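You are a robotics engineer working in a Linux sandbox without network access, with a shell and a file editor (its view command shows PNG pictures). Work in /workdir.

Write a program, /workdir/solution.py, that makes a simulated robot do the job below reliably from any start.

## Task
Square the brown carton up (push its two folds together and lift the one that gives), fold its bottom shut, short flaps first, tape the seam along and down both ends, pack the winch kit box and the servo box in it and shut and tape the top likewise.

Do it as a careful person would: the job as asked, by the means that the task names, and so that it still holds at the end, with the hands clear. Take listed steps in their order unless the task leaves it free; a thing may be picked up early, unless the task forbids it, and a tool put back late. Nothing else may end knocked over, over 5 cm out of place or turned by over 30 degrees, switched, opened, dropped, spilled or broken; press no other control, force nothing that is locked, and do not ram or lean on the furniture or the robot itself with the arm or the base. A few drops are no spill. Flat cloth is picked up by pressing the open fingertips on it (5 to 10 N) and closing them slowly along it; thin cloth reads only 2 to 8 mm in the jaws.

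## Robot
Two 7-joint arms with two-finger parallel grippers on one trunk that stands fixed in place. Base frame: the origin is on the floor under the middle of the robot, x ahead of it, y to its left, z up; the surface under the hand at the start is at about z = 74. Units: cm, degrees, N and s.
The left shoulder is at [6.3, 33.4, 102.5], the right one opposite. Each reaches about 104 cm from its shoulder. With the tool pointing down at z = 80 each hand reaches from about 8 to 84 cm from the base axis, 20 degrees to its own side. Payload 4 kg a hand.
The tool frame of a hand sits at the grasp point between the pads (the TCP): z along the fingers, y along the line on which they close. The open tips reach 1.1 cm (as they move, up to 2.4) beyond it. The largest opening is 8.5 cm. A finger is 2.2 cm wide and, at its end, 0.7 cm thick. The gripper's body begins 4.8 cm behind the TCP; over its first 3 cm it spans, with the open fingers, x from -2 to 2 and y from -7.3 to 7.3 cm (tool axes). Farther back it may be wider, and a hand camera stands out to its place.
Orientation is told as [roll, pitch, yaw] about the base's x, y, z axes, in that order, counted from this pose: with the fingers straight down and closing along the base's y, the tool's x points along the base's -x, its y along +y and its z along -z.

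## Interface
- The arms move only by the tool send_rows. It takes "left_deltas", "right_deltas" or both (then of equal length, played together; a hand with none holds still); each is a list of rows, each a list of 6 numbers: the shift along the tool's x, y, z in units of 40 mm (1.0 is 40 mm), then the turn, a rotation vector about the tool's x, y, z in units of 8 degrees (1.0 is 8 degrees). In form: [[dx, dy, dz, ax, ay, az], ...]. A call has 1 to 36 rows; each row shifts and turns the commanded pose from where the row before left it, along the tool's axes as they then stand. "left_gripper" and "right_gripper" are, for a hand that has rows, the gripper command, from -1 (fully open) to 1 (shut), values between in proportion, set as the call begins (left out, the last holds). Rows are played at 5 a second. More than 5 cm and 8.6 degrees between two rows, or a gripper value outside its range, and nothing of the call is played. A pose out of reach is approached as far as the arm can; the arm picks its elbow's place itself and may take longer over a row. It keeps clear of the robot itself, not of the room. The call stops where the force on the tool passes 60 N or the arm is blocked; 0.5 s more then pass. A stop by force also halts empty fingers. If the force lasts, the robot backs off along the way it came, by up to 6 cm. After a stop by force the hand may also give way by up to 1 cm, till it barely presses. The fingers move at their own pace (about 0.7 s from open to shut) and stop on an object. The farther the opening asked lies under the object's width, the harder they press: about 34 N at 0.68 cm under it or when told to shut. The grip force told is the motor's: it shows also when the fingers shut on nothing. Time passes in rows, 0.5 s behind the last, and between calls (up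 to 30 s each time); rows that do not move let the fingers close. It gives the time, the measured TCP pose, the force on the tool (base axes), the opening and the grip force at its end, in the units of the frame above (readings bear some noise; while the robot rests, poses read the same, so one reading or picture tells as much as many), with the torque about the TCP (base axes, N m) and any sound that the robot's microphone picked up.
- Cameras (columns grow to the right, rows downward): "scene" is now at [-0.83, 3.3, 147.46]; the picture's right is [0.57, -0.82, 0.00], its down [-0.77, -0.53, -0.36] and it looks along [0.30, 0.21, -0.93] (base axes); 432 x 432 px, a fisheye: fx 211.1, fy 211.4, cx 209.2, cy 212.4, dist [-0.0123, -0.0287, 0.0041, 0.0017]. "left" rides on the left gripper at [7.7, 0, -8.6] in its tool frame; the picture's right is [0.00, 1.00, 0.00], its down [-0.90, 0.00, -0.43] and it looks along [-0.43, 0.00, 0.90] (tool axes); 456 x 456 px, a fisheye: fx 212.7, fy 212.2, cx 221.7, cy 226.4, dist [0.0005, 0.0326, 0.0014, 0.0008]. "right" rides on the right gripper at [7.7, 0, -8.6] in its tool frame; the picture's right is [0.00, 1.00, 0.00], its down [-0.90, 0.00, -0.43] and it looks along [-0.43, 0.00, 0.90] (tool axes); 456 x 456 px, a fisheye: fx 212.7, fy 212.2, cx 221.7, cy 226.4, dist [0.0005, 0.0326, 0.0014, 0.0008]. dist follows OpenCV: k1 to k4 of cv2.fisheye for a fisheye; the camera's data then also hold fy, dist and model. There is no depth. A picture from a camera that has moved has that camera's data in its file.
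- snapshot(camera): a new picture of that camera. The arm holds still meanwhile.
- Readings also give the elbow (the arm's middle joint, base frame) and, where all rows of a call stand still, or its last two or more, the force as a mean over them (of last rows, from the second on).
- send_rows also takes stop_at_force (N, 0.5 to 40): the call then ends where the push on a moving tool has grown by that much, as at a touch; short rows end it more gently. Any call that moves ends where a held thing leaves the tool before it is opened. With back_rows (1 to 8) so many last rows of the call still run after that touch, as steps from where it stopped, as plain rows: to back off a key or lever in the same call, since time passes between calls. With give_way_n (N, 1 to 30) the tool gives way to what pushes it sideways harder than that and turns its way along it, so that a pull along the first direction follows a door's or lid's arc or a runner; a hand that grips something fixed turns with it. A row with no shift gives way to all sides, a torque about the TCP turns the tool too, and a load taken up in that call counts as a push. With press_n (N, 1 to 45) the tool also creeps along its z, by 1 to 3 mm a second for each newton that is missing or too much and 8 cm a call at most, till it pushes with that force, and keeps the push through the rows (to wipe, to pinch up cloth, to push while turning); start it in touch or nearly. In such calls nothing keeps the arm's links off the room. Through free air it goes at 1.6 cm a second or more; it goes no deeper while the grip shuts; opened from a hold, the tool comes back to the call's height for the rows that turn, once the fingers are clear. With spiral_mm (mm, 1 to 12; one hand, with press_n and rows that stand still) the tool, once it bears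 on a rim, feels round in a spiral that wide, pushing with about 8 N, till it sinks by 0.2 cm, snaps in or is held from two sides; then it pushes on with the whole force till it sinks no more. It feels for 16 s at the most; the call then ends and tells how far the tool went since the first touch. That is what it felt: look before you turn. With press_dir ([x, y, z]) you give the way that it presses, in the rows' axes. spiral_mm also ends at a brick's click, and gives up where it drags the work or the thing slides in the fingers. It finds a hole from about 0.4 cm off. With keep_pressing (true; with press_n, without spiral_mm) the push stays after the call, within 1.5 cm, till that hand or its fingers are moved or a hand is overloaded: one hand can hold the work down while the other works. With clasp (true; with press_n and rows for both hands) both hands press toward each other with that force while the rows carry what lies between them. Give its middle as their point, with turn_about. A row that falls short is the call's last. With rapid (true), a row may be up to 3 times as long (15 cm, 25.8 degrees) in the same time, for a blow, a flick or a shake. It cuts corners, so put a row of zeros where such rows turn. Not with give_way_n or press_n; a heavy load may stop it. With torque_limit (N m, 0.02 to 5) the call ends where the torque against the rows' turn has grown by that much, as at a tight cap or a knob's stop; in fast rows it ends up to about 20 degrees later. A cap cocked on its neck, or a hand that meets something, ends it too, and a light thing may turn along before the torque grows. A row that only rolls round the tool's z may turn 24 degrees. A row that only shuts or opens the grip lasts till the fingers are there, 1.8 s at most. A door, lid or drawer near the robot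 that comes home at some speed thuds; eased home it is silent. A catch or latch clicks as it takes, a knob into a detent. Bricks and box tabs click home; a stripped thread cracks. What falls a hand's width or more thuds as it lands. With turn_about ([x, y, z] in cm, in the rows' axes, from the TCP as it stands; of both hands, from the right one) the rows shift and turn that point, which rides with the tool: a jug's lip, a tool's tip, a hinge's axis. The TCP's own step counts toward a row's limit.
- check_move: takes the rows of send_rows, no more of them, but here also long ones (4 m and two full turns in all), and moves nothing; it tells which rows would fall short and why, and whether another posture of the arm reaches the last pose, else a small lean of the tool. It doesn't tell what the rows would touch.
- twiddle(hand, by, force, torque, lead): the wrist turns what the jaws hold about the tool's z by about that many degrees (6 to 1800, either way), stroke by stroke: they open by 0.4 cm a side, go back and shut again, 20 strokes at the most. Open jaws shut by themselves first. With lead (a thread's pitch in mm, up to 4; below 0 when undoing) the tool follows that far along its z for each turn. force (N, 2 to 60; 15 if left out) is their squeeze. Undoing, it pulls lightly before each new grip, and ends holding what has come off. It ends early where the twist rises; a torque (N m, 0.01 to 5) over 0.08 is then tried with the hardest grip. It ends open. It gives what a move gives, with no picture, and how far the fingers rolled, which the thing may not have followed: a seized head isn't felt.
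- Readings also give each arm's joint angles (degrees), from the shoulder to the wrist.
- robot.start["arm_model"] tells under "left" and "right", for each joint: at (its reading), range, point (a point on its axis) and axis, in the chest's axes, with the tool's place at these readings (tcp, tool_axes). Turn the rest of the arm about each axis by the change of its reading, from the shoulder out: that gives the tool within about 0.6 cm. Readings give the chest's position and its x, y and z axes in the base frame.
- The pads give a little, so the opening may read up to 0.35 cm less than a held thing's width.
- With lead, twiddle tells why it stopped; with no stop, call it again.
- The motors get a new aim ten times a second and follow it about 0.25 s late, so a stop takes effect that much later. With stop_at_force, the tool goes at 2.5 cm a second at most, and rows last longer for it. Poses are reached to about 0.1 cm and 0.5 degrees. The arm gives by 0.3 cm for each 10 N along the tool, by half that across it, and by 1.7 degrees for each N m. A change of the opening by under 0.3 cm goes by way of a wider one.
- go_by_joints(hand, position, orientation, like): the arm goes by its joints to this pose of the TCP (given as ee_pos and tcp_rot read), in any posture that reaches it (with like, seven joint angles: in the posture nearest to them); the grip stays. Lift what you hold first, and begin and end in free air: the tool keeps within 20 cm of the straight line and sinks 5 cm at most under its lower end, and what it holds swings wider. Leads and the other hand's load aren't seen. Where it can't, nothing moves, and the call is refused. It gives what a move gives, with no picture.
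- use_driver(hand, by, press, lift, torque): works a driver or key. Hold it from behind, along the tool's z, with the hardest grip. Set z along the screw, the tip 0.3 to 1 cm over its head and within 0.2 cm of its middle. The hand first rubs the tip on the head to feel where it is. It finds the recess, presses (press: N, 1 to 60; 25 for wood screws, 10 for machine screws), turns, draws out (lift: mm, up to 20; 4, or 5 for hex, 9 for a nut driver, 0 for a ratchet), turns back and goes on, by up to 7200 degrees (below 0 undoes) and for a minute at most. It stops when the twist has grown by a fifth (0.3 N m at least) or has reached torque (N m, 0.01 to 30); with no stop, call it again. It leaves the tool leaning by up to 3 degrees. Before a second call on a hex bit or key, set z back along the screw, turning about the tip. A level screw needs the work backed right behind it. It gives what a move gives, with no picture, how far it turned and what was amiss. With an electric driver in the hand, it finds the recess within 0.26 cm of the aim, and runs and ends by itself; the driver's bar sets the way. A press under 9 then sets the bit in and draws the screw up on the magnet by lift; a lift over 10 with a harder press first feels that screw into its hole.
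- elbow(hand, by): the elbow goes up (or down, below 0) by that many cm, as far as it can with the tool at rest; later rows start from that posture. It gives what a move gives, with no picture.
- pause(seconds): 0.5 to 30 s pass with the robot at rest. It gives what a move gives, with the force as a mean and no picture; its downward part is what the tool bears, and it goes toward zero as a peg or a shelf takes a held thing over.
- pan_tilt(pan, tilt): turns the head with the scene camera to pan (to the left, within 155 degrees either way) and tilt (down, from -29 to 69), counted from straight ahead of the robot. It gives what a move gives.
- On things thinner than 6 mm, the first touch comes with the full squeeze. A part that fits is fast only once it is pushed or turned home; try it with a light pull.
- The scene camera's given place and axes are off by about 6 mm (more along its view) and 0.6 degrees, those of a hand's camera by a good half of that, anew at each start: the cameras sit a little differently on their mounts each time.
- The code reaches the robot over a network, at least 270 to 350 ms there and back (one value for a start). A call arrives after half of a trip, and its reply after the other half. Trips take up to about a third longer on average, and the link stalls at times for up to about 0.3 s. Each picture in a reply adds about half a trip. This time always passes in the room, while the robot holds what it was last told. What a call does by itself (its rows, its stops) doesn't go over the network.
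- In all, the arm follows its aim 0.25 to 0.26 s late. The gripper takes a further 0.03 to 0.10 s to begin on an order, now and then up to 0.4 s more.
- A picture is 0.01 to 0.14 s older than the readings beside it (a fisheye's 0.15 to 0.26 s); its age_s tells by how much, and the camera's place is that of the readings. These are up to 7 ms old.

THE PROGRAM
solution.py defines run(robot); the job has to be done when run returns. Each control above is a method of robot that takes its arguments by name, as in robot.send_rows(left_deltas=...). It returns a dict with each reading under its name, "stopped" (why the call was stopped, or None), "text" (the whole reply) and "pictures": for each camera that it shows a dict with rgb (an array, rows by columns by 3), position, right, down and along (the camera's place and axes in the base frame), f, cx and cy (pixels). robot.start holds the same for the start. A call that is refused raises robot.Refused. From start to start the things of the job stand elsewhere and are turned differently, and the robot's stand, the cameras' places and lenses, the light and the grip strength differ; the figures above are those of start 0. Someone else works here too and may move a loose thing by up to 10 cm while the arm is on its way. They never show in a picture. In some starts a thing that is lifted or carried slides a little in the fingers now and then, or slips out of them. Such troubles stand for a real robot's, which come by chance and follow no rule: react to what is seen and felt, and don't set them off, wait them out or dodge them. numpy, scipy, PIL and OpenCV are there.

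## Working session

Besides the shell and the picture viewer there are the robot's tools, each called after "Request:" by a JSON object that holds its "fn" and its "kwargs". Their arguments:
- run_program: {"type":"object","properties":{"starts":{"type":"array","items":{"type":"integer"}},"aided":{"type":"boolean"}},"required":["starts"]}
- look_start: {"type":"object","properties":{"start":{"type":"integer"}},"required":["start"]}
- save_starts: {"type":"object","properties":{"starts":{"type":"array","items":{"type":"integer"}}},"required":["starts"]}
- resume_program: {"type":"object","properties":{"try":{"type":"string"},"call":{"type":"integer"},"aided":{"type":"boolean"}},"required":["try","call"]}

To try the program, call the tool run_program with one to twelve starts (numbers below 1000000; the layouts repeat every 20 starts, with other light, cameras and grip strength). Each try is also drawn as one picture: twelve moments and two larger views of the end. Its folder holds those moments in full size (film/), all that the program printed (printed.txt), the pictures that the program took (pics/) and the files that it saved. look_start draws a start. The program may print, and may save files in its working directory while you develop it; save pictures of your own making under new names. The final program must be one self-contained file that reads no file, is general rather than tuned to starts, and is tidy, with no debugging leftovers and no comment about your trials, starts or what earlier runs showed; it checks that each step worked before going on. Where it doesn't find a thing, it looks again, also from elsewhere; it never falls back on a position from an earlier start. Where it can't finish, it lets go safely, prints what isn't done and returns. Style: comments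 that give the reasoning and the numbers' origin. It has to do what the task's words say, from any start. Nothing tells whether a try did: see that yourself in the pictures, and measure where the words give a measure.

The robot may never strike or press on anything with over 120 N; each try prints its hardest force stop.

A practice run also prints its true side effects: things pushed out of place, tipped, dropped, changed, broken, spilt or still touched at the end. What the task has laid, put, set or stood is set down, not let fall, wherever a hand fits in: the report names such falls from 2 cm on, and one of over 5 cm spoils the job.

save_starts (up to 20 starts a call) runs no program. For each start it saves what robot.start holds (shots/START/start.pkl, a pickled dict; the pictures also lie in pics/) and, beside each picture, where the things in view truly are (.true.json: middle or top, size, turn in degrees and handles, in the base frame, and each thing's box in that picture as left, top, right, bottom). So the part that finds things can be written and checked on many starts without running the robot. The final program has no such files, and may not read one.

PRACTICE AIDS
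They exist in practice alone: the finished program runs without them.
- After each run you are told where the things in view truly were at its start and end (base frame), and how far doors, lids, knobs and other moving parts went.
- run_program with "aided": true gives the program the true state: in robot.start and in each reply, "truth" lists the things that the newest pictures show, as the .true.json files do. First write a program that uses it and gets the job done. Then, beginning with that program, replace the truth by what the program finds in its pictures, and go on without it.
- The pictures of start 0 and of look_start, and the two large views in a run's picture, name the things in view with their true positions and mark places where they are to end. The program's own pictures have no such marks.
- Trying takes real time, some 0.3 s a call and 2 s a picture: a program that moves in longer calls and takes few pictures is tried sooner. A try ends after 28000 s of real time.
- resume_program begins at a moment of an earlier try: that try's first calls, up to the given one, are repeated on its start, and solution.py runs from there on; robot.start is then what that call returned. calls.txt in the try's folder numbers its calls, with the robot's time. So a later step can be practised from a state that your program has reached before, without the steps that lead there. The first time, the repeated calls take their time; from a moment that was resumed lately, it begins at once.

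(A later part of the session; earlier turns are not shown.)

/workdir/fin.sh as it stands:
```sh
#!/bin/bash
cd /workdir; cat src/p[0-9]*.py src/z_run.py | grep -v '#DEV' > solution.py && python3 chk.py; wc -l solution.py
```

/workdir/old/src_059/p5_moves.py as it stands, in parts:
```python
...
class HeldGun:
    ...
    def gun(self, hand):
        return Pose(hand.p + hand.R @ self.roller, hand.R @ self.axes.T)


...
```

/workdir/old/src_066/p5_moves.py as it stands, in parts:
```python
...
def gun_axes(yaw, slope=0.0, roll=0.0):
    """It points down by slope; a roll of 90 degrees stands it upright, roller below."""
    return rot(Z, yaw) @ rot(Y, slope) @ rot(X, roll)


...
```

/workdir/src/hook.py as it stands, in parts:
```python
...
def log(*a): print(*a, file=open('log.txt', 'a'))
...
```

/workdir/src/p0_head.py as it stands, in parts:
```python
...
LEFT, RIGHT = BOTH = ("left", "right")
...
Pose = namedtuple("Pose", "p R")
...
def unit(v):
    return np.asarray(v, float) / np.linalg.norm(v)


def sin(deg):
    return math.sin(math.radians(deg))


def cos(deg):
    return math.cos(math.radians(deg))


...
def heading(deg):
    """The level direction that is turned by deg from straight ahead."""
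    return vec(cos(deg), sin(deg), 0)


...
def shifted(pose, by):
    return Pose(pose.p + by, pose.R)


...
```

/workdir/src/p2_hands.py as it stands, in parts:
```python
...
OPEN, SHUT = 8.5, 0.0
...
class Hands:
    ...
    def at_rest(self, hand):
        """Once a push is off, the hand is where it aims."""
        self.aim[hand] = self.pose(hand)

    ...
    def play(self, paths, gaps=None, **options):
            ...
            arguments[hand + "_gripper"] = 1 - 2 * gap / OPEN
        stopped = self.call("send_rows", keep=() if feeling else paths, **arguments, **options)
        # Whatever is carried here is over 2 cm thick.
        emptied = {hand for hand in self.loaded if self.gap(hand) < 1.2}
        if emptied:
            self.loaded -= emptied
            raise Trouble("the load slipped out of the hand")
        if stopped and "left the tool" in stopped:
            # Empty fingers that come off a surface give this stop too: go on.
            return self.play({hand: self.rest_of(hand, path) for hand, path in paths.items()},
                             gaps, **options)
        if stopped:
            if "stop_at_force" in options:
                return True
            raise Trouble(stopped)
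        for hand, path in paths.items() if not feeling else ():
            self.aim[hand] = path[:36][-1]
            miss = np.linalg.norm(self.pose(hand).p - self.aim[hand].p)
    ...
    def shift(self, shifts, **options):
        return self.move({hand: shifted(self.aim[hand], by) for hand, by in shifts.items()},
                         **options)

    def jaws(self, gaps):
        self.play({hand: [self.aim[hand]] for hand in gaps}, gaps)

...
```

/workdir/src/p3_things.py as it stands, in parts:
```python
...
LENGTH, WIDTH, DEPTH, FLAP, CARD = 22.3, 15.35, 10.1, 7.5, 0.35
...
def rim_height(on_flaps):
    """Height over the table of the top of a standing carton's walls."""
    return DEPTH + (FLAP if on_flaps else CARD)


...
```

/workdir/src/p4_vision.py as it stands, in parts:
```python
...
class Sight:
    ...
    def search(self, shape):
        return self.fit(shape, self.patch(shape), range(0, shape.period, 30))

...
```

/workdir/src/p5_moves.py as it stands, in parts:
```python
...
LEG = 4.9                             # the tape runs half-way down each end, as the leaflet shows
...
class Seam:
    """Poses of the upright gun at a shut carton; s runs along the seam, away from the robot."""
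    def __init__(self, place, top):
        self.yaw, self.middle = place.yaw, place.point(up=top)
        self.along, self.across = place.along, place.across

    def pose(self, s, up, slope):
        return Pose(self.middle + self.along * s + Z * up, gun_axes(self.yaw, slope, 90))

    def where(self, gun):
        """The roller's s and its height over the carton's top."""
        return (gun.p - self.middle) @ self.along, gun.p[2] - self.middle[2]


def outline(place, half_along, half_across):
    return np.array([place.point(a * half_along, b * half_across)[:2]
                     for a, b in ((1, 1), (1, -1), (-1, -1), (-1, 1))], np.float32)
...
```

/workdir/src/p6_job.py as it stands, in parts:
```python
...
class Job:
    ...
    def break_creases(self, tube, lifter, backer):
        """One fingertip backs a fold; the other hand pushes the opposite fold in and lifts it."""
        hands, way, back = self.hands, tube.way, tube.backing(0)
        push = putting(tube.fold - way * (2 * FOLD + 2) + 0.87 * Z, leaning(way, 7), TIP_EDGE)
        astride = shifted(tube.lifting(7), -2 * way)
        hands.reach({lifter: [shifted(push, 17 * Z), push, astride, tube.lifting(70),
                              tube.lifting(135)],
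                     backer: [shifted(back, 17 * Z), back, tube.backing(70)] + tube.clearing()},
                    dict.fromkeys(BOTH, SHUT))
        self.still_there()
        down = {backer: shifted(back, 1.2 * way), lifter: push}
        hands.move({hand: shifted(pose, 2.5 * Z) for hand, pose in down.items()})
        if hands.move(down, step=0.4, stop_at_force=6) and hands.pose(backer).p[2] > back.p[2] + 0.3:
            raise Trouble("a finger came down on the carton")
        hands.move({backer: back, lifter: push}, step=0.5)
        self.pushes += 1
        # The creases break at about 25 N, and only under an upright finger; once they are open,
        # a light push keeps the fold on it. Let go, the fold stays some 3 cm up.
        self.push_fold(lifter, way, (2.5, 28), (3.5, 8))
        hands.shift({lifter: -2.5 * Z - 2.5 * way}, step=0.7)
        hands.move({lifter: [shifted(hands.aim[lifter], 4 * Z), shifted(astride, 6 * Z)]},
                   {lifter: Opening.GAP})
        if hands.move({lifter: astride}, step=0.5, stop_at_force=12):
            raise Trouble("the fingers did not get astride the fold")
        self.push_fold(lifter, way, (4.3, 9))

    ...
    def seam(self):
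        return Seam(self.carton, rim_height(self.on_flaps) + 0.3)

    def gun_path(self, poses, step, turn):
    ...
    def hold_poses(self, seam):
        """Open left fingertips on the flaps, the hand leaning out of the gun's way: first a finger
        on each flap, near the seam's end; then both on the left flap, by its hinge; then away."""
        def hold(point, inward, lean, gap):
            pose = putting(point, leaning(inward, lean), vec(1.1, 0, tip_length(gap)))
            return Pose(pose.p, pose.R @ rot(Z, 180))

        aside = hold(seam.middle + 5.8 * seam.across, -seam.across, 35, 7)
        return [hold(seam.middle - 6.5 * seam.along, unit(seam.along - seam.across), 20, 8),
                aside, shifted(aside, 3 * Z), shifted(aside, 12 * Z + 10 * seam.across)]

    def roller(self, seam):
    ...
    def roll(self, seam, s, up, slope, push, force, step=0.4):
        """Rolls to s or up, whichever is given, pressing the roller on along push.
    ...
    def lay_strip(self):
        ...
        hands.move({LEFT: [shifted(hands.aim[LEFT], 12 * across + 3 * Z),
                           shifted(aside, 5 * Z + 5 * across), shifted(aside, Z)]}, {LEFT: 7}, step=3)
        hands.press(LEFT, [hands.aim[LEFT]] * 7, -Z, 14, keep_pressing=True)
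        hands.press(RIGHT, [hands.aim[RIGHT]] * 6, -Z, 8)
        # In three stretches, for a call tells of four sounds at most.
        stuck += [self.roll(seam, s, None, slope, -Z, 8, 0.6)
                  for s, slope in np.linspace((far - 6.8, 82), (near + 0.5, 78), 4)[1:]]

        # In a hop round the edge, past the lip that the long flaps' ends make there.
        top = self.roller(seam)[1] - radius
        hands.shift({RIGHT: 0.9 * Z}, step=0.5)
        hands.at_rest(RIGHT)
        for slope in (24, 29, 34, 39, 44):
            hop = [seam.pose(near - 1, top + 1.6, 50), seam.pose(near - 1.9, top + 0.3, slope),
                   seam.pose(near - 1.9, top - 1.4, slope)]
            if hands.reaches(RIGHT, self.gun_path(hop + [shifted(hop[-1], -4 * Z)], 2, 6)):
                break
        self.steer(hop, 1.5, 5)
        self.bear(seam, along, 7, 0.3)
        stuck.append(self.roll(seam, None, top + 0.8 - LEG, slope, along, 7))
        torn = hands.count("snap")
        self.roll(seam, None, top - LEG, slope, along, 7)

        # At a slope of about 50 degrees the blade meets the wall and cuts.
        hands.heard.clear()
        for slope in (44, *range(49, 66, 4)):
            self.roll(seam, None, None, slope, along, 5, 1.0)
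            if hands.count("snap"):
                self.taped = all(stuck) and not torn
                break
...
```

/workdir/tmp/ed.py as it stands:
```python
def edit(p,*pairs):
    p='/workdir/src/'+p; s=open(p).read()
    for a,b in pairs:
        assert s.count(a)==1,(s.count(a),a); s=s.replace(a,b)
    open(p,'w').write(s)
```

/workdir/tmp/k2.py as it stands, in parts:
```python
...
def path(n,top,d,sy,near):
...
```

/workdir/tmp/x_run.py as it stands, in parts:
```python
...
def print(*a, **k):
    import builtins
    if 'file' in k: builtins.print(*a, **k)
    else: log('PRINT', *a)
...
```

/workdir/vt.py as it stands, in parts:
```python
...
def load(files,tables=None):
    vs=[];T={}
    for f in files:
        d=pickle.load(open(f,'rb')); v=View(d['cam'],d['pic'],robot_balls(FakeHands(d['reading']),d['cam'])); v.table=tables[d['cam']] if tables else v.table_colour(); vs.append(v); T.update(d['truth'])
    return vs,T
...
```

```bash
cd /workdir && grep -h "left the tool" runs/07*/log.txt | sed -e 's/.*STOP/STOP/' | cut -c1-220 | sort | uniq -c | sort -rn | head -20; ls runs | tail -20; cat src/x_job.py; cat src/hook.py
```

```text
      1   #77 203s send5  L[45.5,-0.3,86.2] F[0.7,-0.5,0.2] g4.96 q[0,71,-5,95,-76,89,-105] R[45.0,-27.6,86.3] F[-0.9,-0.5,0.0] g5.04 q[-54,77,-32,96,-38,76,60] !! stopped in row 3 (right hand): the held thing left the tool; the
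      1   #76 201s send5  L[44.4,-0.0,86.6] F[0.2,0.9,0.4] g4.95 q[0,70,-6,97,-76,88,-104] R[44.2,-27.6,86.5] F[-0.5,0.4,-0.6] g5.05 q[-53,75,-30,98,-39,77,63] !! stopped in row 3 (right hand): the held thing left the tool; the 
      1   #76 198s send5  L[45.5,0.0,86.4] F[0.2,0.8,0.0] g5.04 q[0,71,-6,95,-76,88,-105] R[44.8,-27.7,86.4] F[-0.4,-1.0,0.9] g5.04 q[-53,76,-31,96,-39,77,61] !! stopped in row 3 (left hand): the held thing left the tool; the co
      1   #76 194s send5  L[45.4,-0.3,86.5] F[-0.4,0.5,-0.3] g5.01 q[-7,72,-16,95,-70,80,-107] R[45.0,-27.6,86.4] F[0.1,0.3,-0.1] g4.97 q[-53,76,-30,96,-40,77,62] !! stopped in row 3 (right hand): the held thing left the tool; t
      1   #75 191s send5  L[45.5,-0.4,86.5] F[0.7,-0.1,-0.4] g5.01 q[0,70,-6,95,-76,88,-106] R[45.1,-27.7,86.5] F[-0.3,0.9,0.2] g4.98 q[-54,77,-32,96,-38,77,60] !! stopped in row 3 (left hand): the held thing left the tool; the 
      1   #719 1800s send12  L[40.9,-8.1,86.7] F[-0.2,-0.5,-0.2] g7.01 q[7,40,-41,112,1,10,47] !! stopped in row 3 (left hand): the held thing left the tool; the commanded pose is now the measured one
      1   #699 1754s send4  L[35.6,-15.0,86.3] F[0.5,0.8,0.9] g8.52 q[71,35,13,100,0,28,-24] !! stopped in row 3 (left hand): the held thing left the tool; the commanded pose is now the measured one
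      1   #630 1568s send12  L[40.8,-7.7,86.8] F[-1.4,0.3,0.7] g7.0 q[6,40,-42,112,-3,12,52] !! stopped in row 3 (left hand): the held thing left the tool; the commanded pose is now the measured one
      1   #607 1518s send4  L[35.7,-14.6,86.3] F[-0.7,-0.7,0.3] g8.54 q[70,34,12,100,1,27,-22] !! stopped in row 3 (left hand): the held thing left the tool; the commanded pose is now the measured one
      1   #59 149s send17 stop_at_force=12 R[44.4,-17.3,88.5] F[0.1,0.3,1.1] g4.56 q[-41,47,-71,114,32,40,-45] !! stopped in row 3 (right hand): the held thing left the tool; the commanded pose is now the measured one
      1   #58 145s send17 stop_at_force=12 R[45.8,-13.6,86.8] F[0.9,-0.9,0.8] g4.54 q[-30,46,-62,111,28,36,-43] !! stopped in row 11 (right hand): the held thing left the tool; the commanded pose is now the measured one
      1   #57 163s send5  L[45.5,-0.2,86.5] F[-0.3,0.0,-0.7] g4.96 q[0,70,-6,95,-76,88,-106] R[45.0,-27.5,86.5] F[0.8,0.1,-1.1] g5.0 q[-57,79,-37,96,-34,73,57] !! stopped in row 3 (left hand): the held thing left the tool; the c
      1   #57 144s send17 stop_at_force=12 R[40.6,-17.6,88.5] F[0.4,0.2,1.6] g4.51 q[-43,42,-69,120,25,35,-38] !! stopped in row 3 (right hand): the held thing left the tool; the commanded pose is now the measured one
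      1   #56 156s send5  L[45.3,-0.2,86.6] F[0.1,-0.1,0.0] g5.01 q[-5,71,-14,95,-71,82,-107] R[44.9,-27.6,86.4] F[-0.2,0.2,0.9] g4.98 q[-57,78,-36,96,-35,74,57] !! stopped in row 3 (right hand): the held thing left the tool; th
      1   #56 148s send5  L[44.6,-0.3,86.4] F[0.2,1.2,0.1] g5.32 q[0,70,-6,97,-77,88,-104] R[44.0,-27.6,86.6] F[0.5,-0.6,-0.4] g4.93 q[-67,88,-54,97,-16,66,40] !! stopped in row 3 (left hand): the held thing left the tool; the c
      1   #56 145s send8  L[45.1,2.9,78.0] F[0.0,3.0,4.9] g0.01 q[-13,56,-41,115,-41,10,-61] R[45.0,-17.8,89.2] F[-0.7,-0.2,0.7] g4.56 q[-43,56,-82,111,44,50,-51] !! stopped in row 6 (right hand): the held thing left the tool; t
      1   #56 143s send8  L[45.3,1.7,77.5] F[0.3,2.8,1.4] g0.01 q[-12,58,-41,112,-29,13,-70] R[44.3,-18.6,89.4] F[-1.6,-3.6,2.4] g4.55 q[-44,47,-73,114,32,42,-43] !! stopped in row 5 (right hand): the held thing left the tool; t
      1   #55 139s send8  L[46.4,4.6,77.6] F[0.5,1.3,-2.0] g0.0 q[-12,55,-34,111,-44,19,-54] R[45.7,-15.9,89.3] F[-0.2,-2.7,2.9] g4.58 q[-36,45,-67,110,26,41,-40] !! stopped in row 6 (right hand): the held thing left the tool; t
      1   #55 139s send8  L[45.1,3.2,78.3] F[-0.3,-0.6,0.5] g0.01 q[-14,56,-43,114,-27,12,-74] R[44.9,-17.9,89.0] F[0.0,0.8,3.6] g4.6 q[-40,45,-67,112,24,41,-34] !! stopped in row 8 (right hand): the held thing left the tool; th
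      1   #54 138s send8  L[40.8,1.2,77.5] F[0.0,2.2,-1.6] g0.04 q[-14,60,-48,121,-48,1,-53] R[40.6,-18.9,89.5] F[-0.6,-2.3,1.7] g4.55 q[-46,42,-71,119,24,39,-36] !! stopped in row 5 (right hand): the held thing left the tool; t
069_start0
069_start12
069_start17
069_start34
070_start40
070_start47
070_start50
070_start58
071_start41
071_start42
071_start43
071_start45
072_start48
072_start49
072_start51
072_start53
072_start56
072_start57
072_start59
072_start65
STATE = None
FIRST, LAST = 0, 99
def print(*a, **k):
    import builtins
    if 'file' in k: builtins.print(*a, **k)
    else: log('PRINT', *a)
def run(robot):
    r = Spy(robot)
    job = Job.__new__(Job)
    if STATE:
        st = pickle.loads(base64.b64decode(STATE)); r.n = st['n']
        job.hands = Hands(r); job.eyes = Eyes.__new__(Eyes); job.eyes.hands = job.hands
        job.__dict__.update(st['job']); job.eyes.error, job.eyes.table = st['eyes']; job.hands.loaded = st['loaded']
    else: job.__init__(r)
    def spy_find(forms, guess, least, sight):
        t0 = _time.process_time(); fits = []
        for m in ('fit', 'search'):
            def wrapit(f, m=m):
                def g(*a):
                    x = f(*a); fits.append(f'{m[0]}{x.share:.2f}'); return x
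                return g
            setattr(sight, m, wrapit(getattr(Sight, m).__get__(sight)))
        name = next(iter(forms.values())).name
        try: form, p = Job.find(job, forms, guess, least, sight)
        except Trouble: log(f'  SEE#{r.n} {name} NOT FOUND', *fits, ' TRUE', truth_line(r.seen)); raise
        log(f'  SEE#{r.n} {name} [{form}] {p.x:.2f},{p.y:.2f},{p.yaw:.1f}', *fits, f't{_time.process_time()-t0:.1f}  TRUE', truth_line(r.seen))
        return form, p
    job.find = spy_find
    for i, (name, step) in enumerate(job.steps()):
        if not FIRST <= i <= LAST: continue
        r.tag = f's{i:02d}'
        pickle.dump(dict(n=r.n, job={k: v for k, v in job.__dict__.items() if k not in ('hands', 'eyes', 'find') and not callable(v)}, eyes=(job.eyes.error, job.eyes.table), loaded=job.hands.loaded), open(f'state{i:02d}.pkl', 'wb'))
        log(f'== {i} {name} call {r.n} t={r.last.get("time_s", 0):.0f}')
        try: ok = job.attempt(step)
        except Exception as e: ok = False; log(traceback.format_exc())
        if not ok:
            log('FAILED', name)
            for c in Eyes.CAMERAS: job.hands.picture(c)
            log(truth_line(r.truth)); return
    log(f'== END t={r.last.get("time_s", 0):.0f}', truth_line(r.truth))
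    if LAST >= 15:
        r.tag = 'end'; H = job.hands; c = job.carton
        for sgn in (1, -1):
            try:
                w = c.along * sgn
                H.reach({LEFT: [Pose(c.point(sgn * 13, 2, 24), frame(-Z * cos(15) - w * sin(15), w + 0.6 * c.across))]}, {LEFT: OPEN})
                H.picture(LEFT)
            except Trouble as e: log('inspect', e)
        job.watch()

# ======================= DEV HOOK =======================
import pickle, time as _time, traceback, base64
np.set_printoptions(precision=2, suppress=True, linewidth=200)
def log(*a): print(*a, file=open('log.txt', 'a'))
class Spy:
    def __init__(s, r, n0=0):
        s._r = r; s.start = r.start; s.Refused = r.Refused; s.n = n0; s.last = r.start; s.tag = ''; s.truth = {}; s.seen = {}; s.verbose = True
        if 'arm_model' not in s.start: s.start = dict(s.start); s.start.update(ARM0)
    def __getattr__(s, name):
        f = getattr(s._r, name)
        def g(**k):
            try: r = f(**k)
            except s.Refused as e: log('REFUSED', name, e); raise
            s.n += 1
            if 'left_ee_pos' in r: s.last = r
            if name == 'snapshot':
                tr = r.get('truth'); tr = tr['things'] if isinstance(tr, dict) else tr
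                T = {t['name']: t for t in tr or []}; s.truth.update(T); s.seen = T
                pic = r['pictures'][k['camera']]
                if k['camera'] == 'scene': log(f'  #{s.n} look', truth_line({a: b for a, b in T.items() if a.startswith('brown')}))
                pickle.dump(dict(pic=pic, truth=T, cam=k['camera'], tag=s.tag, reading={a: b for a, b in s.last.items() if a.startswith(('left_', 'right_', 'time'))}), open(f"v{s.n:03d}_{s.tag}_{k['camera']}.pkl", 'wb'))
            elif name == 'check_move': s.verbose and log(f'  #{s.n} check', r['text'][:200])
            elif s.verbose:
                hs = [h for h in BOTH if h + '_deltas' in k or k.get('hand') == h]
                o = ' '.join(f'{a}={b}' for a, b in k.items() if a in ('press_n', 'stop_at_force', 'clasp', 'keep_pressing'))
                t = f"  #{s.n} {r.get('time_s', 0):.0f}s {name[:4]}{len(k.get(hs[0] + '_deltas', [])) if hs else ''} {o}"
                for h in hs:
                    t += f" {h[0].upper()}{np.round(r[h + '_ee_pos'], 1).tolist()} F{r[h + '_wrist_force']} g{r[h + '_finger_gap']} q{np.round(r[h + '_joint angles']).astype(int).tolist()}".replace(', ', ',')
                ex = [l for l in r.get('text', '').split('\n') if l.strip() and not l.startswith(('left_', 'right_', 'time_s', 'chest', 'head', 'truth', 'left joints', 'right joints', 'stops so far'))]
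                log(t, ('!! ' + ' | '.join(ex)[:230]) if ex else '')
            return r
        return g
def truth_line(T):
    s = ''
    for n, t in sorted(T.items()):
        if 'now' in t and n.startswith('brown') and abs(t['now']) > 2: s += n.replace('brown carton ', '').replace(' flap', '').replace('bottom', 'B').replace('top', 'T').replace(' wall', 'W').replace(' ', '') + f"={t['now']:.0f} "
    for n in ('brown carton', 'red tape gun', 'winch kit box', 'servo box'):
        if n in T: t = T[n]; s += f"| {n[:3]} {t['centre']} y{t['yaw']:.0f} t{t['tilt']} "
    return s
ARM0={'arm_model': {'left': {'at': [0.3, 34.49, -42.75, 70.79, 22.79, 83.01, 139.45], 'range': [[-175.0, 175.0], [-126.0, 126.0], [-175.0, 175.0], [2.0, 145.0], [-175.0, 175.0], [-117.0, 117.0], [-175.0, 175.0]], 'point': [[6.0, 33.0, -12.84], [6.0, 33.54, 0.0], [17.92, 34.11, 17.34], [29.47, 33.58, 34.92], [44.84, 19.67, 32.64], [52.82, 12.83, 31.35], [52.81, 12.81, 14.6]], 'axis': [[0.0, 0.0, -1.0], [0.0053, 1.0, 0.0], [0.5663, -0.003, 0.8242], [0.5634, 0.7313, -0.3844], [0.7544, -0.645, -0.1215], [0.6498, 0.7601, 0.0], [0.0001, -0.0001, -1.0]], 'slides': [False, False, False, False, False, False, False], 'tcp': [52.81, 12.81, 0.4], 'tool_axes': [[-1.0, -0.0004, -0.0001], [-0.0004, 1.0, -0.0001], [0.0001, -0.0001, -1.0]]}, 'right': {'at': [-39.38, 32.76, -79.32, 84.62, 32.15, 88.76, 141.26], 'range': [[-175.0, 175.0], [-126.0, 126.0], [-175.0, 175.0], [2.0, 145.0], [-175.0, 175.0], [-117.0, 117.0], [-175.0, 175.0]], 'point': [[6.0, -33.0, -12.84], [5.66, -33.42, 0.0], [14.05, -41.13, 17.69], [22.52, -47.93, 35.72], [38.44, -34.46, 35.63], [46.69, -27.82, 35.41], [46.7, -27.8, 18.66]], 'axis': [[0.0, 0.0, 1.0], [0.6344, 0.773, 0.0], [-0.4182, 0.3433, -0.841], [-0.5212, 0.6675, 0.5317], [-0.7799,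 -0.6256, 0.0209], [-0.6257, 0.78, -0.0003], [-0.0008, -0.0002, 1.0]], 'slides': [False, False, False, False, False, False, False], 'tcp': [46.71, -27.8, 4.46], 'tool_axes': [[-1.0, 0.0, -0.0008], [0.0, 1.0, 0.0002], [0.0008, 0.0002, -1.0]]}}, 'chest position': [0.0, -0.01, 102.48]}
import sys as _sys, types as _types
_m = _sys.modules['sol'] = _types.ModuleType('sol')
for _c in (Pose, Place, Shape, Box): _c.__module__ = 'sol'; setattr(_m, _c.__name__, _c)
_sw = swapped_share
def swapped_share(a, b):
    x = _sw(a, b); log(f'  SWAP {x:.2f}'); return x
```

```bash
cd /workdir && cp -r src old/src_072 && python3 - <<'EOF'
import sys; sys.path.insert(0,'tmp')
from ed import edit
edit('p2_hands.py',
("""            # Empty fingers that come off a surface give this stop too: go on.
""",
"""            # Fingers that come off a surface give this stop too. Only shutting tells of a loss.
            for hand in [hand for hand in self.loaded if hand + " hand" in stopped]:
                self.jaws({hand: SHUT})
"""))
edit('p5_moves.py',
("""        self.along, self.across = place.along, place.across

    def pose(self, s, up, slope):
        return Pose(self.middle + self.along * s + Z * up, gun_axes(self.yaw, slope, 90))

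    def where(self, gun):
        \"\"\"The roller's s and its height over the carton's top.\"\"\"
        return (gun.p - self.middle) @ self.along, gun.p[2] - self.middle[2]
""",
"""        self.along, self.across = place.along, place.across
        self.slid = 0.0               # how far the gun has slid forward in the fingers

    def pose(self, s, up, slope):
        R = gun_axes(self.yaw, slope, 90)
        return Pose(self.middle + self.along * s + Z * up - self.slid * R[:, 0], R)

    def where(self, gun):
        \"\"\"The roller's s and its height over the carton's top.\"\"\"
        roller = gun.p + self.slid * gun.R[:, 0] - self.middle
        return roller @ self.along, roller[2]
"""))
edit('p6_job.py',
("""        return Seam(self.carton, rim_height(self.on_flaps) + 0.3)
""",
"""        \"\"\"The flaps add one thickness of card; a shut bottom gives as much under the roller.\"\"\"
        return Seam(self.carton, rim_height(True) + CARD if self.on_flaps else rim_height(False))
"""),
("""        return [hold(seam.middle - 6.5 * seam.along, unit(seam.along - seam.across), 20, 8),
                aside, shifted(aside, 3 * Z), shifted(aside, 12 * Z + 10 * seam.across)]
""",
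"""        # The left flap is met first, still half open; a finger short of its tip would push it aside.
        astride = hold(seam.middle - 6.5 * seam.along + 0.9 * seam.across,
                       unit(seam.along - seam.across), 20, 8)
        return [astride, aside, shifted(aside, 3 * Z), shifted(aside, 12 * Z + 10 * seam.across)]
"""),
("""        # In a hop round the edge, past the lip that the long flaps' ends make there.
        top = self.roller(seam)[1] - radius
        hands.shift({RIGHT: 0.9 * Z}, step=0.5)
        hands.at_rest(RIGHT)
        for slope in (24, 29, 34, 39, 44):
            hop = [seam.pose(near - 1, top + 1.6, 50), seam.pose(near - 1.9, top + 0.3, slope),
                   seam.pose(near - 1.9, top - 1.4, slope)]
""",
"""        # The carton's height is known, so the roller's tells how the gun sits in the fingers.
        seam.slid = self.roller(seam)[1] - radius
        # In a hop round the edge, past the lip that the long flaps' ends make there.
        hands.shift({RIGHT: 0.9 * Z}, step=0.5)
        hands.at_rest(RIGHT)
        for slope in (24, 29, 34, 39, 44):
            hop = [seam.pose(near - 1, 1.6, 50), seam.pose(near - 1.9, 0.3, slope),
                   seam.pose(near - 1.9, -1.4, slope)]
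"""),
("self.roll(seam, None, top + 0.8 - LEG, slope, along, 7)","self.roll(seam, None, 0.8 - LEG, slope, along, 7)"),
("self.roll(seam, None, top - LEG, slope, along, 7)","self.roll(seam, None, -LEG, slope, along, 7)"),
("a finger came down on the carton","a finger came down on something"),
)
EOF
grep -n "def seam(" -A3 src/p6_job.py; cat tmp/lat.py | head -50
```

```text
520:    def seam(self):
521-        """The flaps add one thickness of card; a shut bottom gives as much under the roller."""
522-        return Seam(self.carton, rim_height(True) + CARD if self.on_flaps else rim_height(False))
523-
import sys,glob,re,math,numpy as np
for d in sorted(sum((glob.glob(f'/workdir/runs/{a}*') for a in sys.argv[1:]),[])):
    st=0; out={}
    for l in open(d+'/log.txt'):
        m=re.match(r'== (\d+)',l)
        if m: st=int(m[1])
        m=re.match(r'  SEE#(\d+) carton \[(\w+)\] ([-\d.]+),([-\d.]+),([-\d.]+).*bro \[([-\d.]+), ([-\d.]+), [-\d.]+\] y([-\d]+)',l)
        if m and st in(5,6,14,15):
            x,y,yaw,tx,ty,tyaw=map(float,m.groups()[2:]); tyaw=(tyaw+90)%180-90
            n=np.array([-math.sin(math.radians(tyaw)),math.cos(math.radians(tyaw))])
            sg=1 if (np.array([x-tx,y-ty])@n)>0 else -1
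            c=np.array([tx,ty])+sg*7.675*n
            e=np.array([x,y])-c; dy=math.radians(yaw-tyaw)*11
            out.setdefault(st>10,[]).append(f'{st}[{m[2]}] {e@n-dy:+.1f}/{e@n+dy:+.1f} (c{c[1]:.1f} y{tyaw:.0f})')
    for k,v in out.items(): print(d[14:].replace('_start','_'),' | '.join(v[1:6]))
```

```bash
cd /workdir && python3 - <<'EOF'
import glob,re,math,numpy as np
# for every astride press: truth before / after, force at the stop
for d in sorted(glob.glob('runs/07[0-2]*')):
    L=open(d+'/log.txt').read().split('\n')
    for i,l in enumerate(L):
        if 'stop_at_force=14 L' in l and ' R[' not in l:
            pre=[x for x in L[max(0,i-8):i] if 'SEE' in x and 'carton' in x]
            if not pre: continue
            m=re.search(r'carton \[(\w+)\] ([-\d.]+),([-\d.]+),([-\d.]+).*TRUE (.*?)\| bro \[([-\d.]+), ([-\d.]+), [-\d.]+\] y([-\d]+)',pre[-1])
            x,y,yaw=map(float,m.groups()[1:4]); tx,ty,tyaw=map(float,m.groups()[5:])
            import pickle
            n=int(re.match(r'  #(\d+)',l)[1])
            def tr(k):
                f=glob.glob(f'{d}/v{k:03d}_*.pkl')
                if not f: return None
                T=pickle.load(open(f[0],'rb'))['truth']
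                return T.get('brown carton')
            b=[tr(k) for k in range(n-4,n) if tr(k)]; a=[tr(k) for k in range(n+1,n+4) if tr(k)]
            F=re.search(r'F(\[.*?\])',l)[1]; P=re.search(r'L(\[.*?\])',l)[1]
            tyaw=(tyaw+90)%180-90
            nn=np.array([-math.sin(math.radians(tyaw)),math.cos(math.radians(tyaw))])
            sg=1 if (np.array([x-tx,y-ty])@nn)>0 else -1
            c=np.array([tx,ty])+sg*7.675*nn
            p=np.array(eval(P))
            s=''
            if a and b: s=f"moved {np.round(np.array(a[0]['centre'][:2])-b[-1]['centre'][:2],1)} dyaw {a[0]['yaw']-b[-1]['yaw']:.1f}"
            print(d[5:].replace('_start','_'),n,f'lat {(p[:2]-c)@nn:+.1f} z {p[2]}',F,s,m[5][:60], 'STOP' if '!!' in l else '')
EOF
```

```text
070_40 121 lat -0.9 z 93.9 [-0.5,-0.8,8.6] moved [0.  0.1] dyaw 0.0 backB=45 backW=92 frontB=46 leftB=93 leftW=88 rightB=93  
070_40 338 lat -0.8 z 87.0 [-1.2,-0.4,9.6] moved [0. 0.] dyaw 0.0 backT=43 backW=91 frontT=43 leftB=90 leftT=92 leftW=89 right 
070_47 145 lat -0.8 z 94.0 [0.5,-0.8,9.1] moved [0.  0.1] dyaw 0.0 backB=46 backW=93 frontB=46 leftB=92 leftW=87 rightB=96  
070_47 343 lat -0.8 z 86.9 [0.8,-0.5,8.2] moved [0. 0.] dyaw 0.0 backT=44 backW=92 frontB=90 frontT=45 leftB=90 leftT=93 righ 
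070_50 123 lat -1.1 z 94.2 [-0.9,-1.0,9.4] moved [0.  0.1] dyaw 0.0 backB=45 backW=93 frontB=45 leftB=92 leftW=87 rightB=94  
070_50 316 lat -1.4 z 87.1 [-2.0,-0.2,9.7] moved [-0.4  0.2] dyaw -1.0 backT=44 backW=92 frontT=44 leftB=90 leftT=93 rightT=93 righ 
070_50 402 lat -0.9 z 86.3 [-0.1,0.7,0.2] moved [0. 0.] dyaw 0.0 backT=90 backW=92 frontT=90 leftT=93 leftW=88 rightT=93 righ 
070_58 140 lat -1.1 z 94.0 [-0.2,-1.8,9.6] moved [0. 0.] dyaw 0.0 backB=44 backW=93 frontB=46 leftB=91 leftW=87 rightB=96  
070_58 336 lat -0.8 z 87.0 [0.5,-0.4,9.8] moved [0. 0.] dyaw 0.0 backT=44 backW=92 frontT=43 leftB=90 leftT=93 rightT=93 righ 
071_41 123 lat -0.6 z 94.1 [0.6,-0.7,9.8] moved [0.1 0.1] dyaw 0.0 backB=44 backW=93 frontB=45 leftB=93 leftW=87 rightB=94  
071_41 320 lat -0.9 z 86.9 [0.0,-0.7,9.1] moved [0. 0.] dyaw 0.0 backT=43 backW=91 frontT=44 leftB=90 leftT=93 rightT=93 righ 
071_42 123 lat -0.5 z 93.9 [-0.9,-1.0,9.8] moved [0. 0.] dyaw 0.0 backB=45 backW=93 frontB=44 leftB=97 leftW=87 rightB=89  
071_42 317 lat -0.6 z 86.9 [1.4,-0.4,9.5] moved [0. 0.] dyaw 0.0 backT=42 backW=92 frontB=90 frontT=44 leftB=93 leftT=94 righ 
071_43 142 lat -0.3 z 94.0 [-0.3,-0.6,9.4] moved [0. 0.] dyaw 0.0 backB=46 backT=2 backW=93 frontB=45 leftB=94 leftW=87 rightB 
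071_43 339 lat -0.9 z 87.0 [-0.1,-0.3,9.7] moved [0. 0.] dyaw 0.0 backT=44 backW=91 frontT=44 leftB=91 leftT=92 rightT=92 righ 
071_45 200 lat -0.7 z 94.2 [0.2,0.7,8.7] moved [-0.1  0. ] dyaw 0.0 backB=44 backW=92 frontB=46 leftB=91 leftW=88 rightB=93  
071_45 393 lat -0.6 z 86.9 [-1.4,-1.1,9.3] moved [0. 0.] dyaw 0.0 backT=44 backW=91 frontT=44 leftT=93 rightT=93 rightW=89  
072_48 122 lat -0.2 z 94.1 [0.6,-1.5,9.9] moved [-0.1  0.3] dyaw 0.0 backB=43 backW=93 frontB=45 leftB=90 leftW=87 rightB=96  
072_48 317 lat -0.4 z 86.7 [0.5,-0.7,8.4] moved [0. 0.] dyaw 0.0 backT=43 backW=92 frontT=45 leftB=90 leftT=93 rightT=92 righ 
072_49 142 lat -0.6 z 94.0 [-0.2,-0.7,9.6] moved [0.  0.1] dyaw 0.0 backB=46 backW=93 frontB=46 leftB=94 leftW=87 rightB=93  
072_49 232 lat -0.1 z 93.4 [-0.2,-0.3,0.9] moved [ 0.  -0.1] dyaw 0.0 backB=90 backW=92 frontB=90 leftB=94 leftW=88 rightB=93 righ 
072_49 505 lat -0.9 z 86.9 [-0.8,-0.5,10.0] moved [-0.8  0.5] dyaw -3.0 backT=42 backW=92 frontT=45 leftB=91 leftT=93 rightT=93 righ 
072_49 593 lat -0.6 z 86.1 [0.2,0.2,0.4] moved [0. 0.] dyaw 0.0 backT=90 backW=92 frontT=90 leftT=93 leftW=88 rightT=93 righ 
072_49 685 lat -0.9 z 86.2 [-0.8,-0.4,0.1] moved [0. 0.] dyaw 0.0 backT=90 backW=92 frontT=90 leftT=92 leftW=88 rightT=92 righ 
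072_51 141 lat -0.3 z 94.3 [0.1,-2.3,9.5] moved [0. 0.] dyaw 0.0 backB=44 backW=92 frontB=46 leftB=95 leftW=88 rightB=91  
072_51 339 lat -0.9 z 87.0 [0.5,-0.3,9.0] moved [0. 0.] dyaw 0.0 backT=43 backW=92 frontT=44 leftB=91 leftT=92 rightT=92 righ 
072_53 140 lat -0.6 z 94.1 [-0.1,-0.4,9.7] moved [0.  0.1] dyaw 0.0 backB=44 backW=92 frontB=46 leftB=91 leftW=88 rightB=93  
072_53 334 lat -0.7 z 86.8 [-1.1,-1.1,9.2] moved [0. 0.] dyaw 0.0 backT=44 backW=92 frontT=44 leftB=90 leftT=92 rightT=93 righ 
072_56 194 lat -0.5 z 93.8 [0.0,-0.9,9.2] moved [0.  0.2] dyaw 0.0 backB=46 backW=92 frontB=46 leftB=92 leftW=88 rightB=94  
072_56 391 lat -0.4 z 87.0 [-0.2,-1.4,8.8] moved [0. 0.] dyaw 0.0 backT=43 backW=91 frontT=44 leftB=90 leftT=93 rightT=93 righ 
072_57 120 lat -0.1 z 94.0 [0.2,0.0,8.5] moved [0.1 0.1] dyaw 0.0 backB=43 backW=93 frontB=45 leftB=94 leftW=87 rightB=90  
072_57 313 lat -0.6 z 87.0 [-0.5,-1.1,10.9] moved [0. 0.] dyaw 0.0 backT=42 backW=92 frontT=43 leftB=91 leftT=92 rightT=93 righ 
072_59 143 lat -0.4 z 94.1 [-1.2,-0.3,9.4] moved [0.  0.1] dyaw 0.0 backB=45 backW=93 frontB=45 leftB=90 leftW=87 rightB=95  
072_59 336 lat -0.8 z 87.0 [0.4,-0.2,9.7] moved [0. 0.] dyaw 0.0 backT=43 backW=92 frontT=43 leftB=90 leftT=93 rightT=91 righ 
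072_65 136 lat -0.3 z 94.0 [0.4,-1.8,7.6] moved [0.1 0.1] dyaw -1.0 backB=45 backW=92 frontB=46 leftB=96 leftW=88 rightB=91  
072_65 329 lat -0.6 z 86.9 [-0.1,-0.9,9.4] moved [0. 0.] dyaw 0.0 backT=43 backW=90 frontT=43 leftB=92 leftT=92 rightT=92 righ 
```

```bash
cd /workdir && python3 - <<'EOF'
import sys; sys.path.insert(0,'tmp')
from ed import edit
edit('p6_job.py',
("""        # The left flap is met first, still half open; a finger short of its tip would push it aside.
        astride = hold(seam.middle - 6.5 * seam.along + 0.9 * seam.across,
                       unit(seam.along - seam.across), 20, 8)
""",
"""        # The half-open flaps' tips are 2.5 cm from the seam; both fingers land outside them.
        astride = hold(seam.middle - 6.5 * seam.along + 0.5 * seam.across,
                       heading(seam.yaw - 35), 20, 8)
"""))
EOF
./fin.sh; awk 'length>100 {print FILENAME": "FNR": "length}' src/p*.py; cat chk.py; cat smoke.py | head -30; cat dry.py | head -40
```

```text
checked
1919 solution.py
src/p1_arm.py: 92: 103
src/p2_hands.py: 108: 102
src/p2_hands.py: 160: 103
src/p3_things.py: 131: 102
src/p4_vision.py: 29: 101
src/p4_vision.py: 152: 103
src/p4_vision.py: 198: 102
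src/p4_vision.py: 237: 103
src/p4_vision.py: 244: 101
src/p5_moves.py: 55: 102
src/p6_job.py: 101: 101
src/p6_job.py: 142: 101
src/p6_job.py: 177: 102
src/p6_job.py: 258: 101
src/p6_job.py: 292: 101
src/p6_job.py: 466: 103
src/p6_job.py: 603: 101
src/p6_job.py: 638: 109
src/p6_job.py: 655: 101
src/p6_job.py: 661: 104
src/p6_job.py: 771: 102
src/p6_job.py: 843: 101
import runpy,dis,builtins,types,sys
g=runpy.run_path('/workdir/solution.py'); code=compile(open('/workdir/solution.py').read(),'s','exec')
attrs=set(); uses=set()
def walk(c):
    prev=None
    for i in dis.get_instructions(c):
        if i.opname=='LOAD_GLOBAL' and i.argval not in g and not hasattr(builtins,i.argval): print('UNDEFINED',i.argval,c.co_name)
        if i.opname=='STORE_ATTR': attrs.add(i.argval)
        if i.opname in('LOAD_ATTR','LOAD_METHOD') and prev and prev.argval in('self','hands','seam','tube','eyes'): uses.add((i.argval,c.co_name))
        prev=i
    for k in c.co_consts:
        if isinstance(k,types.CodeType): walk(k)
walk(code)
for v in g.values():
    if isinstance(v,type): attrs|=set(dir(v))
for a,n in uses:
    if a not in attrs: print('NO ATTR',a,n)
print('checked')
"""runs solution.py's first step on saved survey pictures"""
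import runpy,pickle,glob,os,numpy as np
G=runpy.run_path('/workdir/solution.py'); os.makedirs('/tmp/sm',exist_ok=True); os.chdir('/tmp/sm'); open('log.txt','w')
D={d['cam']:d for d in (pickle.load(open(f,'rb')) for f in glob.glob('/workdir/runs/047_start15/v*.pkl'))}
class R:
    Refused=ValueError; start=pickle.load(open('/workdir/shots/15/start.pkl','rb'))
    def snapshot(s,camera): return dict(pictures={camera:D[camera]['pic']},truth=list(D[camera]['truth'].values()))
    def __getattr__(s,n): return lambda **k: dict(D['left']['reading'],stopped=None,text='')
G['run'](R()); print(open('log.txt').read()[-2500:])
"""dry run: kinematics only"""
import sys,glob,pickle,re,numpy as np
src=''.join(open(f).read() for f in sorted(glob.glob('/workdir/src/p[0-9]*.py')))
src=src.replace('raise Trouble(f"the {hand} hand cannot reach','print("   UNREACHABLE",f"the {hand} hand cannot reach').replace(') from None',')').replace('raise Trouble(','str(')
exec(compile(src,'sol','exec'))
sys.path.insert(0,'/workdir/dev'); from lay import truth
class Fake:
    class Refused(Exception): pass
    def __init__(s,start):
        s.start=start; s.r=dict(start); s.arm={h:Arm(start,h) for h in BOTH}; s.r['stopped']=None; s.r['text']=''; s.t=0; s.worst={}; s.ev=[]
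        s.q={h:vec(*start[h+'_joint angles']) for h in BOTH}; s.P={h:s.arm[h].forward(s.q[h])[0] for h in BOTH}
    def out(s):
        for h in BOTH:
            s.r[h+'_ee_pos']=s.P[h].p.tolist(); s.r[h+'_tcp_rot']=Rotation.from_matrix(s.P[h].R@DOWN).as_euler('xyz',degrees=True).tolist(); s.r[h+'_joint angles']=s.q[h].tolist(); s.r[h+'_wrist_force']=[0,0,0]
        return dict(s.r)
    def send_rows(s,**k):
        for h in BOTH:
            for row in k.get(h+'_deltas',[]):
                row=np.array(row); assert np.linalg.norm(row[:3])<1.25 and np.linalg.norm(row[3:])<1.075,row
                p,R=s.P[h]; s.P[h]=Pose(p+R@row[:3]*4,R@Rotation.from_rotvec(row[3:]*8,degrees=True).as_matrix())
                res=s.arm[h].solve(s.P[h],s.q[h],30)
                if res: s.q[h]=res[0]; m=s.arm[h].merit(res[0],[s.P[h]])
                else: m=-99
                if m<s.worst.get(h,(99,))[0]: s.worst[h]=(round(m),np.round(s.q[h]).astype(int).tolist())
        s.t+=1+.2*max(len(k.get(h+'_deltas',[])) for h in BOTH); return s.out()
    def go_by_joints(s,hand,position,orientation,like):
        d=np.abs(vec(*like)-s.q[hand]).max(); s.t+=d/20+1; s.ev.append(f"{hand[0]}{d:.0f}"+('FLIP' if like[5]*s.q[hand][5]<0 else ''))
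        s.q[hand]=vec(*like); s.P[hand]=Pose(vec(*position),Rotation.from_euler('xyz',orientation,degrees=True).as_matrix()@DOWN); return s.out()
    def pan_tilt(s,**k): return s.out()
    def check_move(s,right_deltas):
        P,q=s.P[RIGHT],s.q[RIGHT]
        for row in map(np.array,right_deltas):
            P=Pose(P.p+P.R@row[:3]*4,P.R@Rotation.from_rotvec(row[3:]*8,degrees=True).as_matrix()); q=s.arm[RIGHT].solve(P,q,30)[0]
            if q[3]>144: s.ev.append("steeper"); return {"text":"(row"}
        return {"text":""}
    def snapshot(s,camera): return {"pictures":{camera:None}}
def dry(n):
    T=truth(n); start=pickle.load(open(f'/workdir/shots/{n}/start.pkl','rb')); f=Fake(start); f.out(); f.start=f.r
    t=T['brown carton inside']; ef=heading(t['yaw']+90); c=vec(*t['top'])+ef*4.5-np.cross(Z,ef)*7.5
    tp=lambda t:Place(*t['centre'][:2],t['yaw'])
```

```bash
cd /workdir && awk 'length>100 {print FILENAME": "FNR": "$0}' src/p*.py
```

```text
src/p1_arm.py: 92:             way = min(self.elbow_room(self.forward(step)[1][3]) for step in np.linspace(now, q, 7)[1:])
src/p2_hands.py: 108:             if any(apart(path[:first + 37][-1], self.pose(hand)) > 6 for hand, path in paths.items()):
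src/p2_hands.py: 160:         return "(row" not in self.robot.check_move(**{hand + "_deltas": self.rows(hand, path)})["text"]
src/p3_things.py: 131:              [np.array([[-3.5, -3, 0], [14.5, -6.4, 0], [15, -4.4, 0], [5, 2.4, 0], [-3.5, 2.4, 0]])])
src/p4_vision.py: 29:         self.focal, self.centre = vec(picture["f"], picture["fy"]), vec(picture["cx"], picture["cy"])
src/p4_vision.py: 152:     beyond the TCP), so the error is the shift that lays this outline on the edge from black to bright.
src/p4_vision.py: 198:         place = Place(*max((climb(score, start, (2.5, 2.5, 12), 0.1) for start in starts), key=score))
src/p4_vision.py: 237:             return [*climb(lambda place: score([*place, *rest]), (x, y, yaw), (4, 4, 20), 0.25), *rest]
src/p4_vision.py: 244:         best = max((climb(score, start, (1, 1, 5, 1, 5, 8), 0.1) for start in rough[-8:]), key=score)
src/p5_moves.py: 55:         return putting(self.foot(angle) + self.way * out + Z * up, leaning(-self.way, lean), TIP_EDGE)
src/p6_job.py: 101:         self.bench = Place(float(np.clip(self.edge + 20, 41, 45)), max(-14.0, self.gun.y + 24), 90.0)
src/p6_job.py: 142:             hands.move({LEFT: [Pose(at_height(pose.p, TABLE + 26), pose.R) for pose in (here, grasp)]
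src/p6_job.py: 177:             cv2.fillConvexPoly(free, np.rint(shape - grid[0, 0, :2]).astype(np.int32)[:, ::-1], value)
src/p6_job.py: 258:         if hands.move(down, step=0.4, stop_at_force=6) and hands.pose(backer).p[2] > back.p[2] + 0.3:
src/p6_job.py: 292:                          lifter: [shifted(ready[lifter], 14 * Z), ready[lifter], tube.lifting(135)]},
src/p6_job.py: 466:             return putting(carton.point(up=rim_height(False) + up) + out * way, leaning(-way, 25), TIP)
src/p6_job.py: 603:         """Lowers the right hand to the start of the plan that suits its arm best; gives the rest."""
src/p6_job.py: 638:                     + [Pose(point, frame(home.along * sin(lean) - Z * cos(lean), sign * heading(yaw + turn)))
src/p6_job.py: 655:         end = home.point(*ROLL[:2]) - ROLL_RADIUS * plate_side + tilt @ (grip * Z - 2.5 * plate_side)
src/p6_job.py: 661:             return [Pose(start, axes[0]), Pose(start + 10 * Z, axes[0]), *(Pose(spot, R) for R in axes),
src/p6_job.py: 771:                            shifted(aside, 5 * Z + 5 * across), shifted(aside, Z)]}, {LEFT: 7}, step=3)
src/p6_job.py: 843:                 + [("turn the carton over", self.turn_over), ("spread the flaps", self.spread_flaps),
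```

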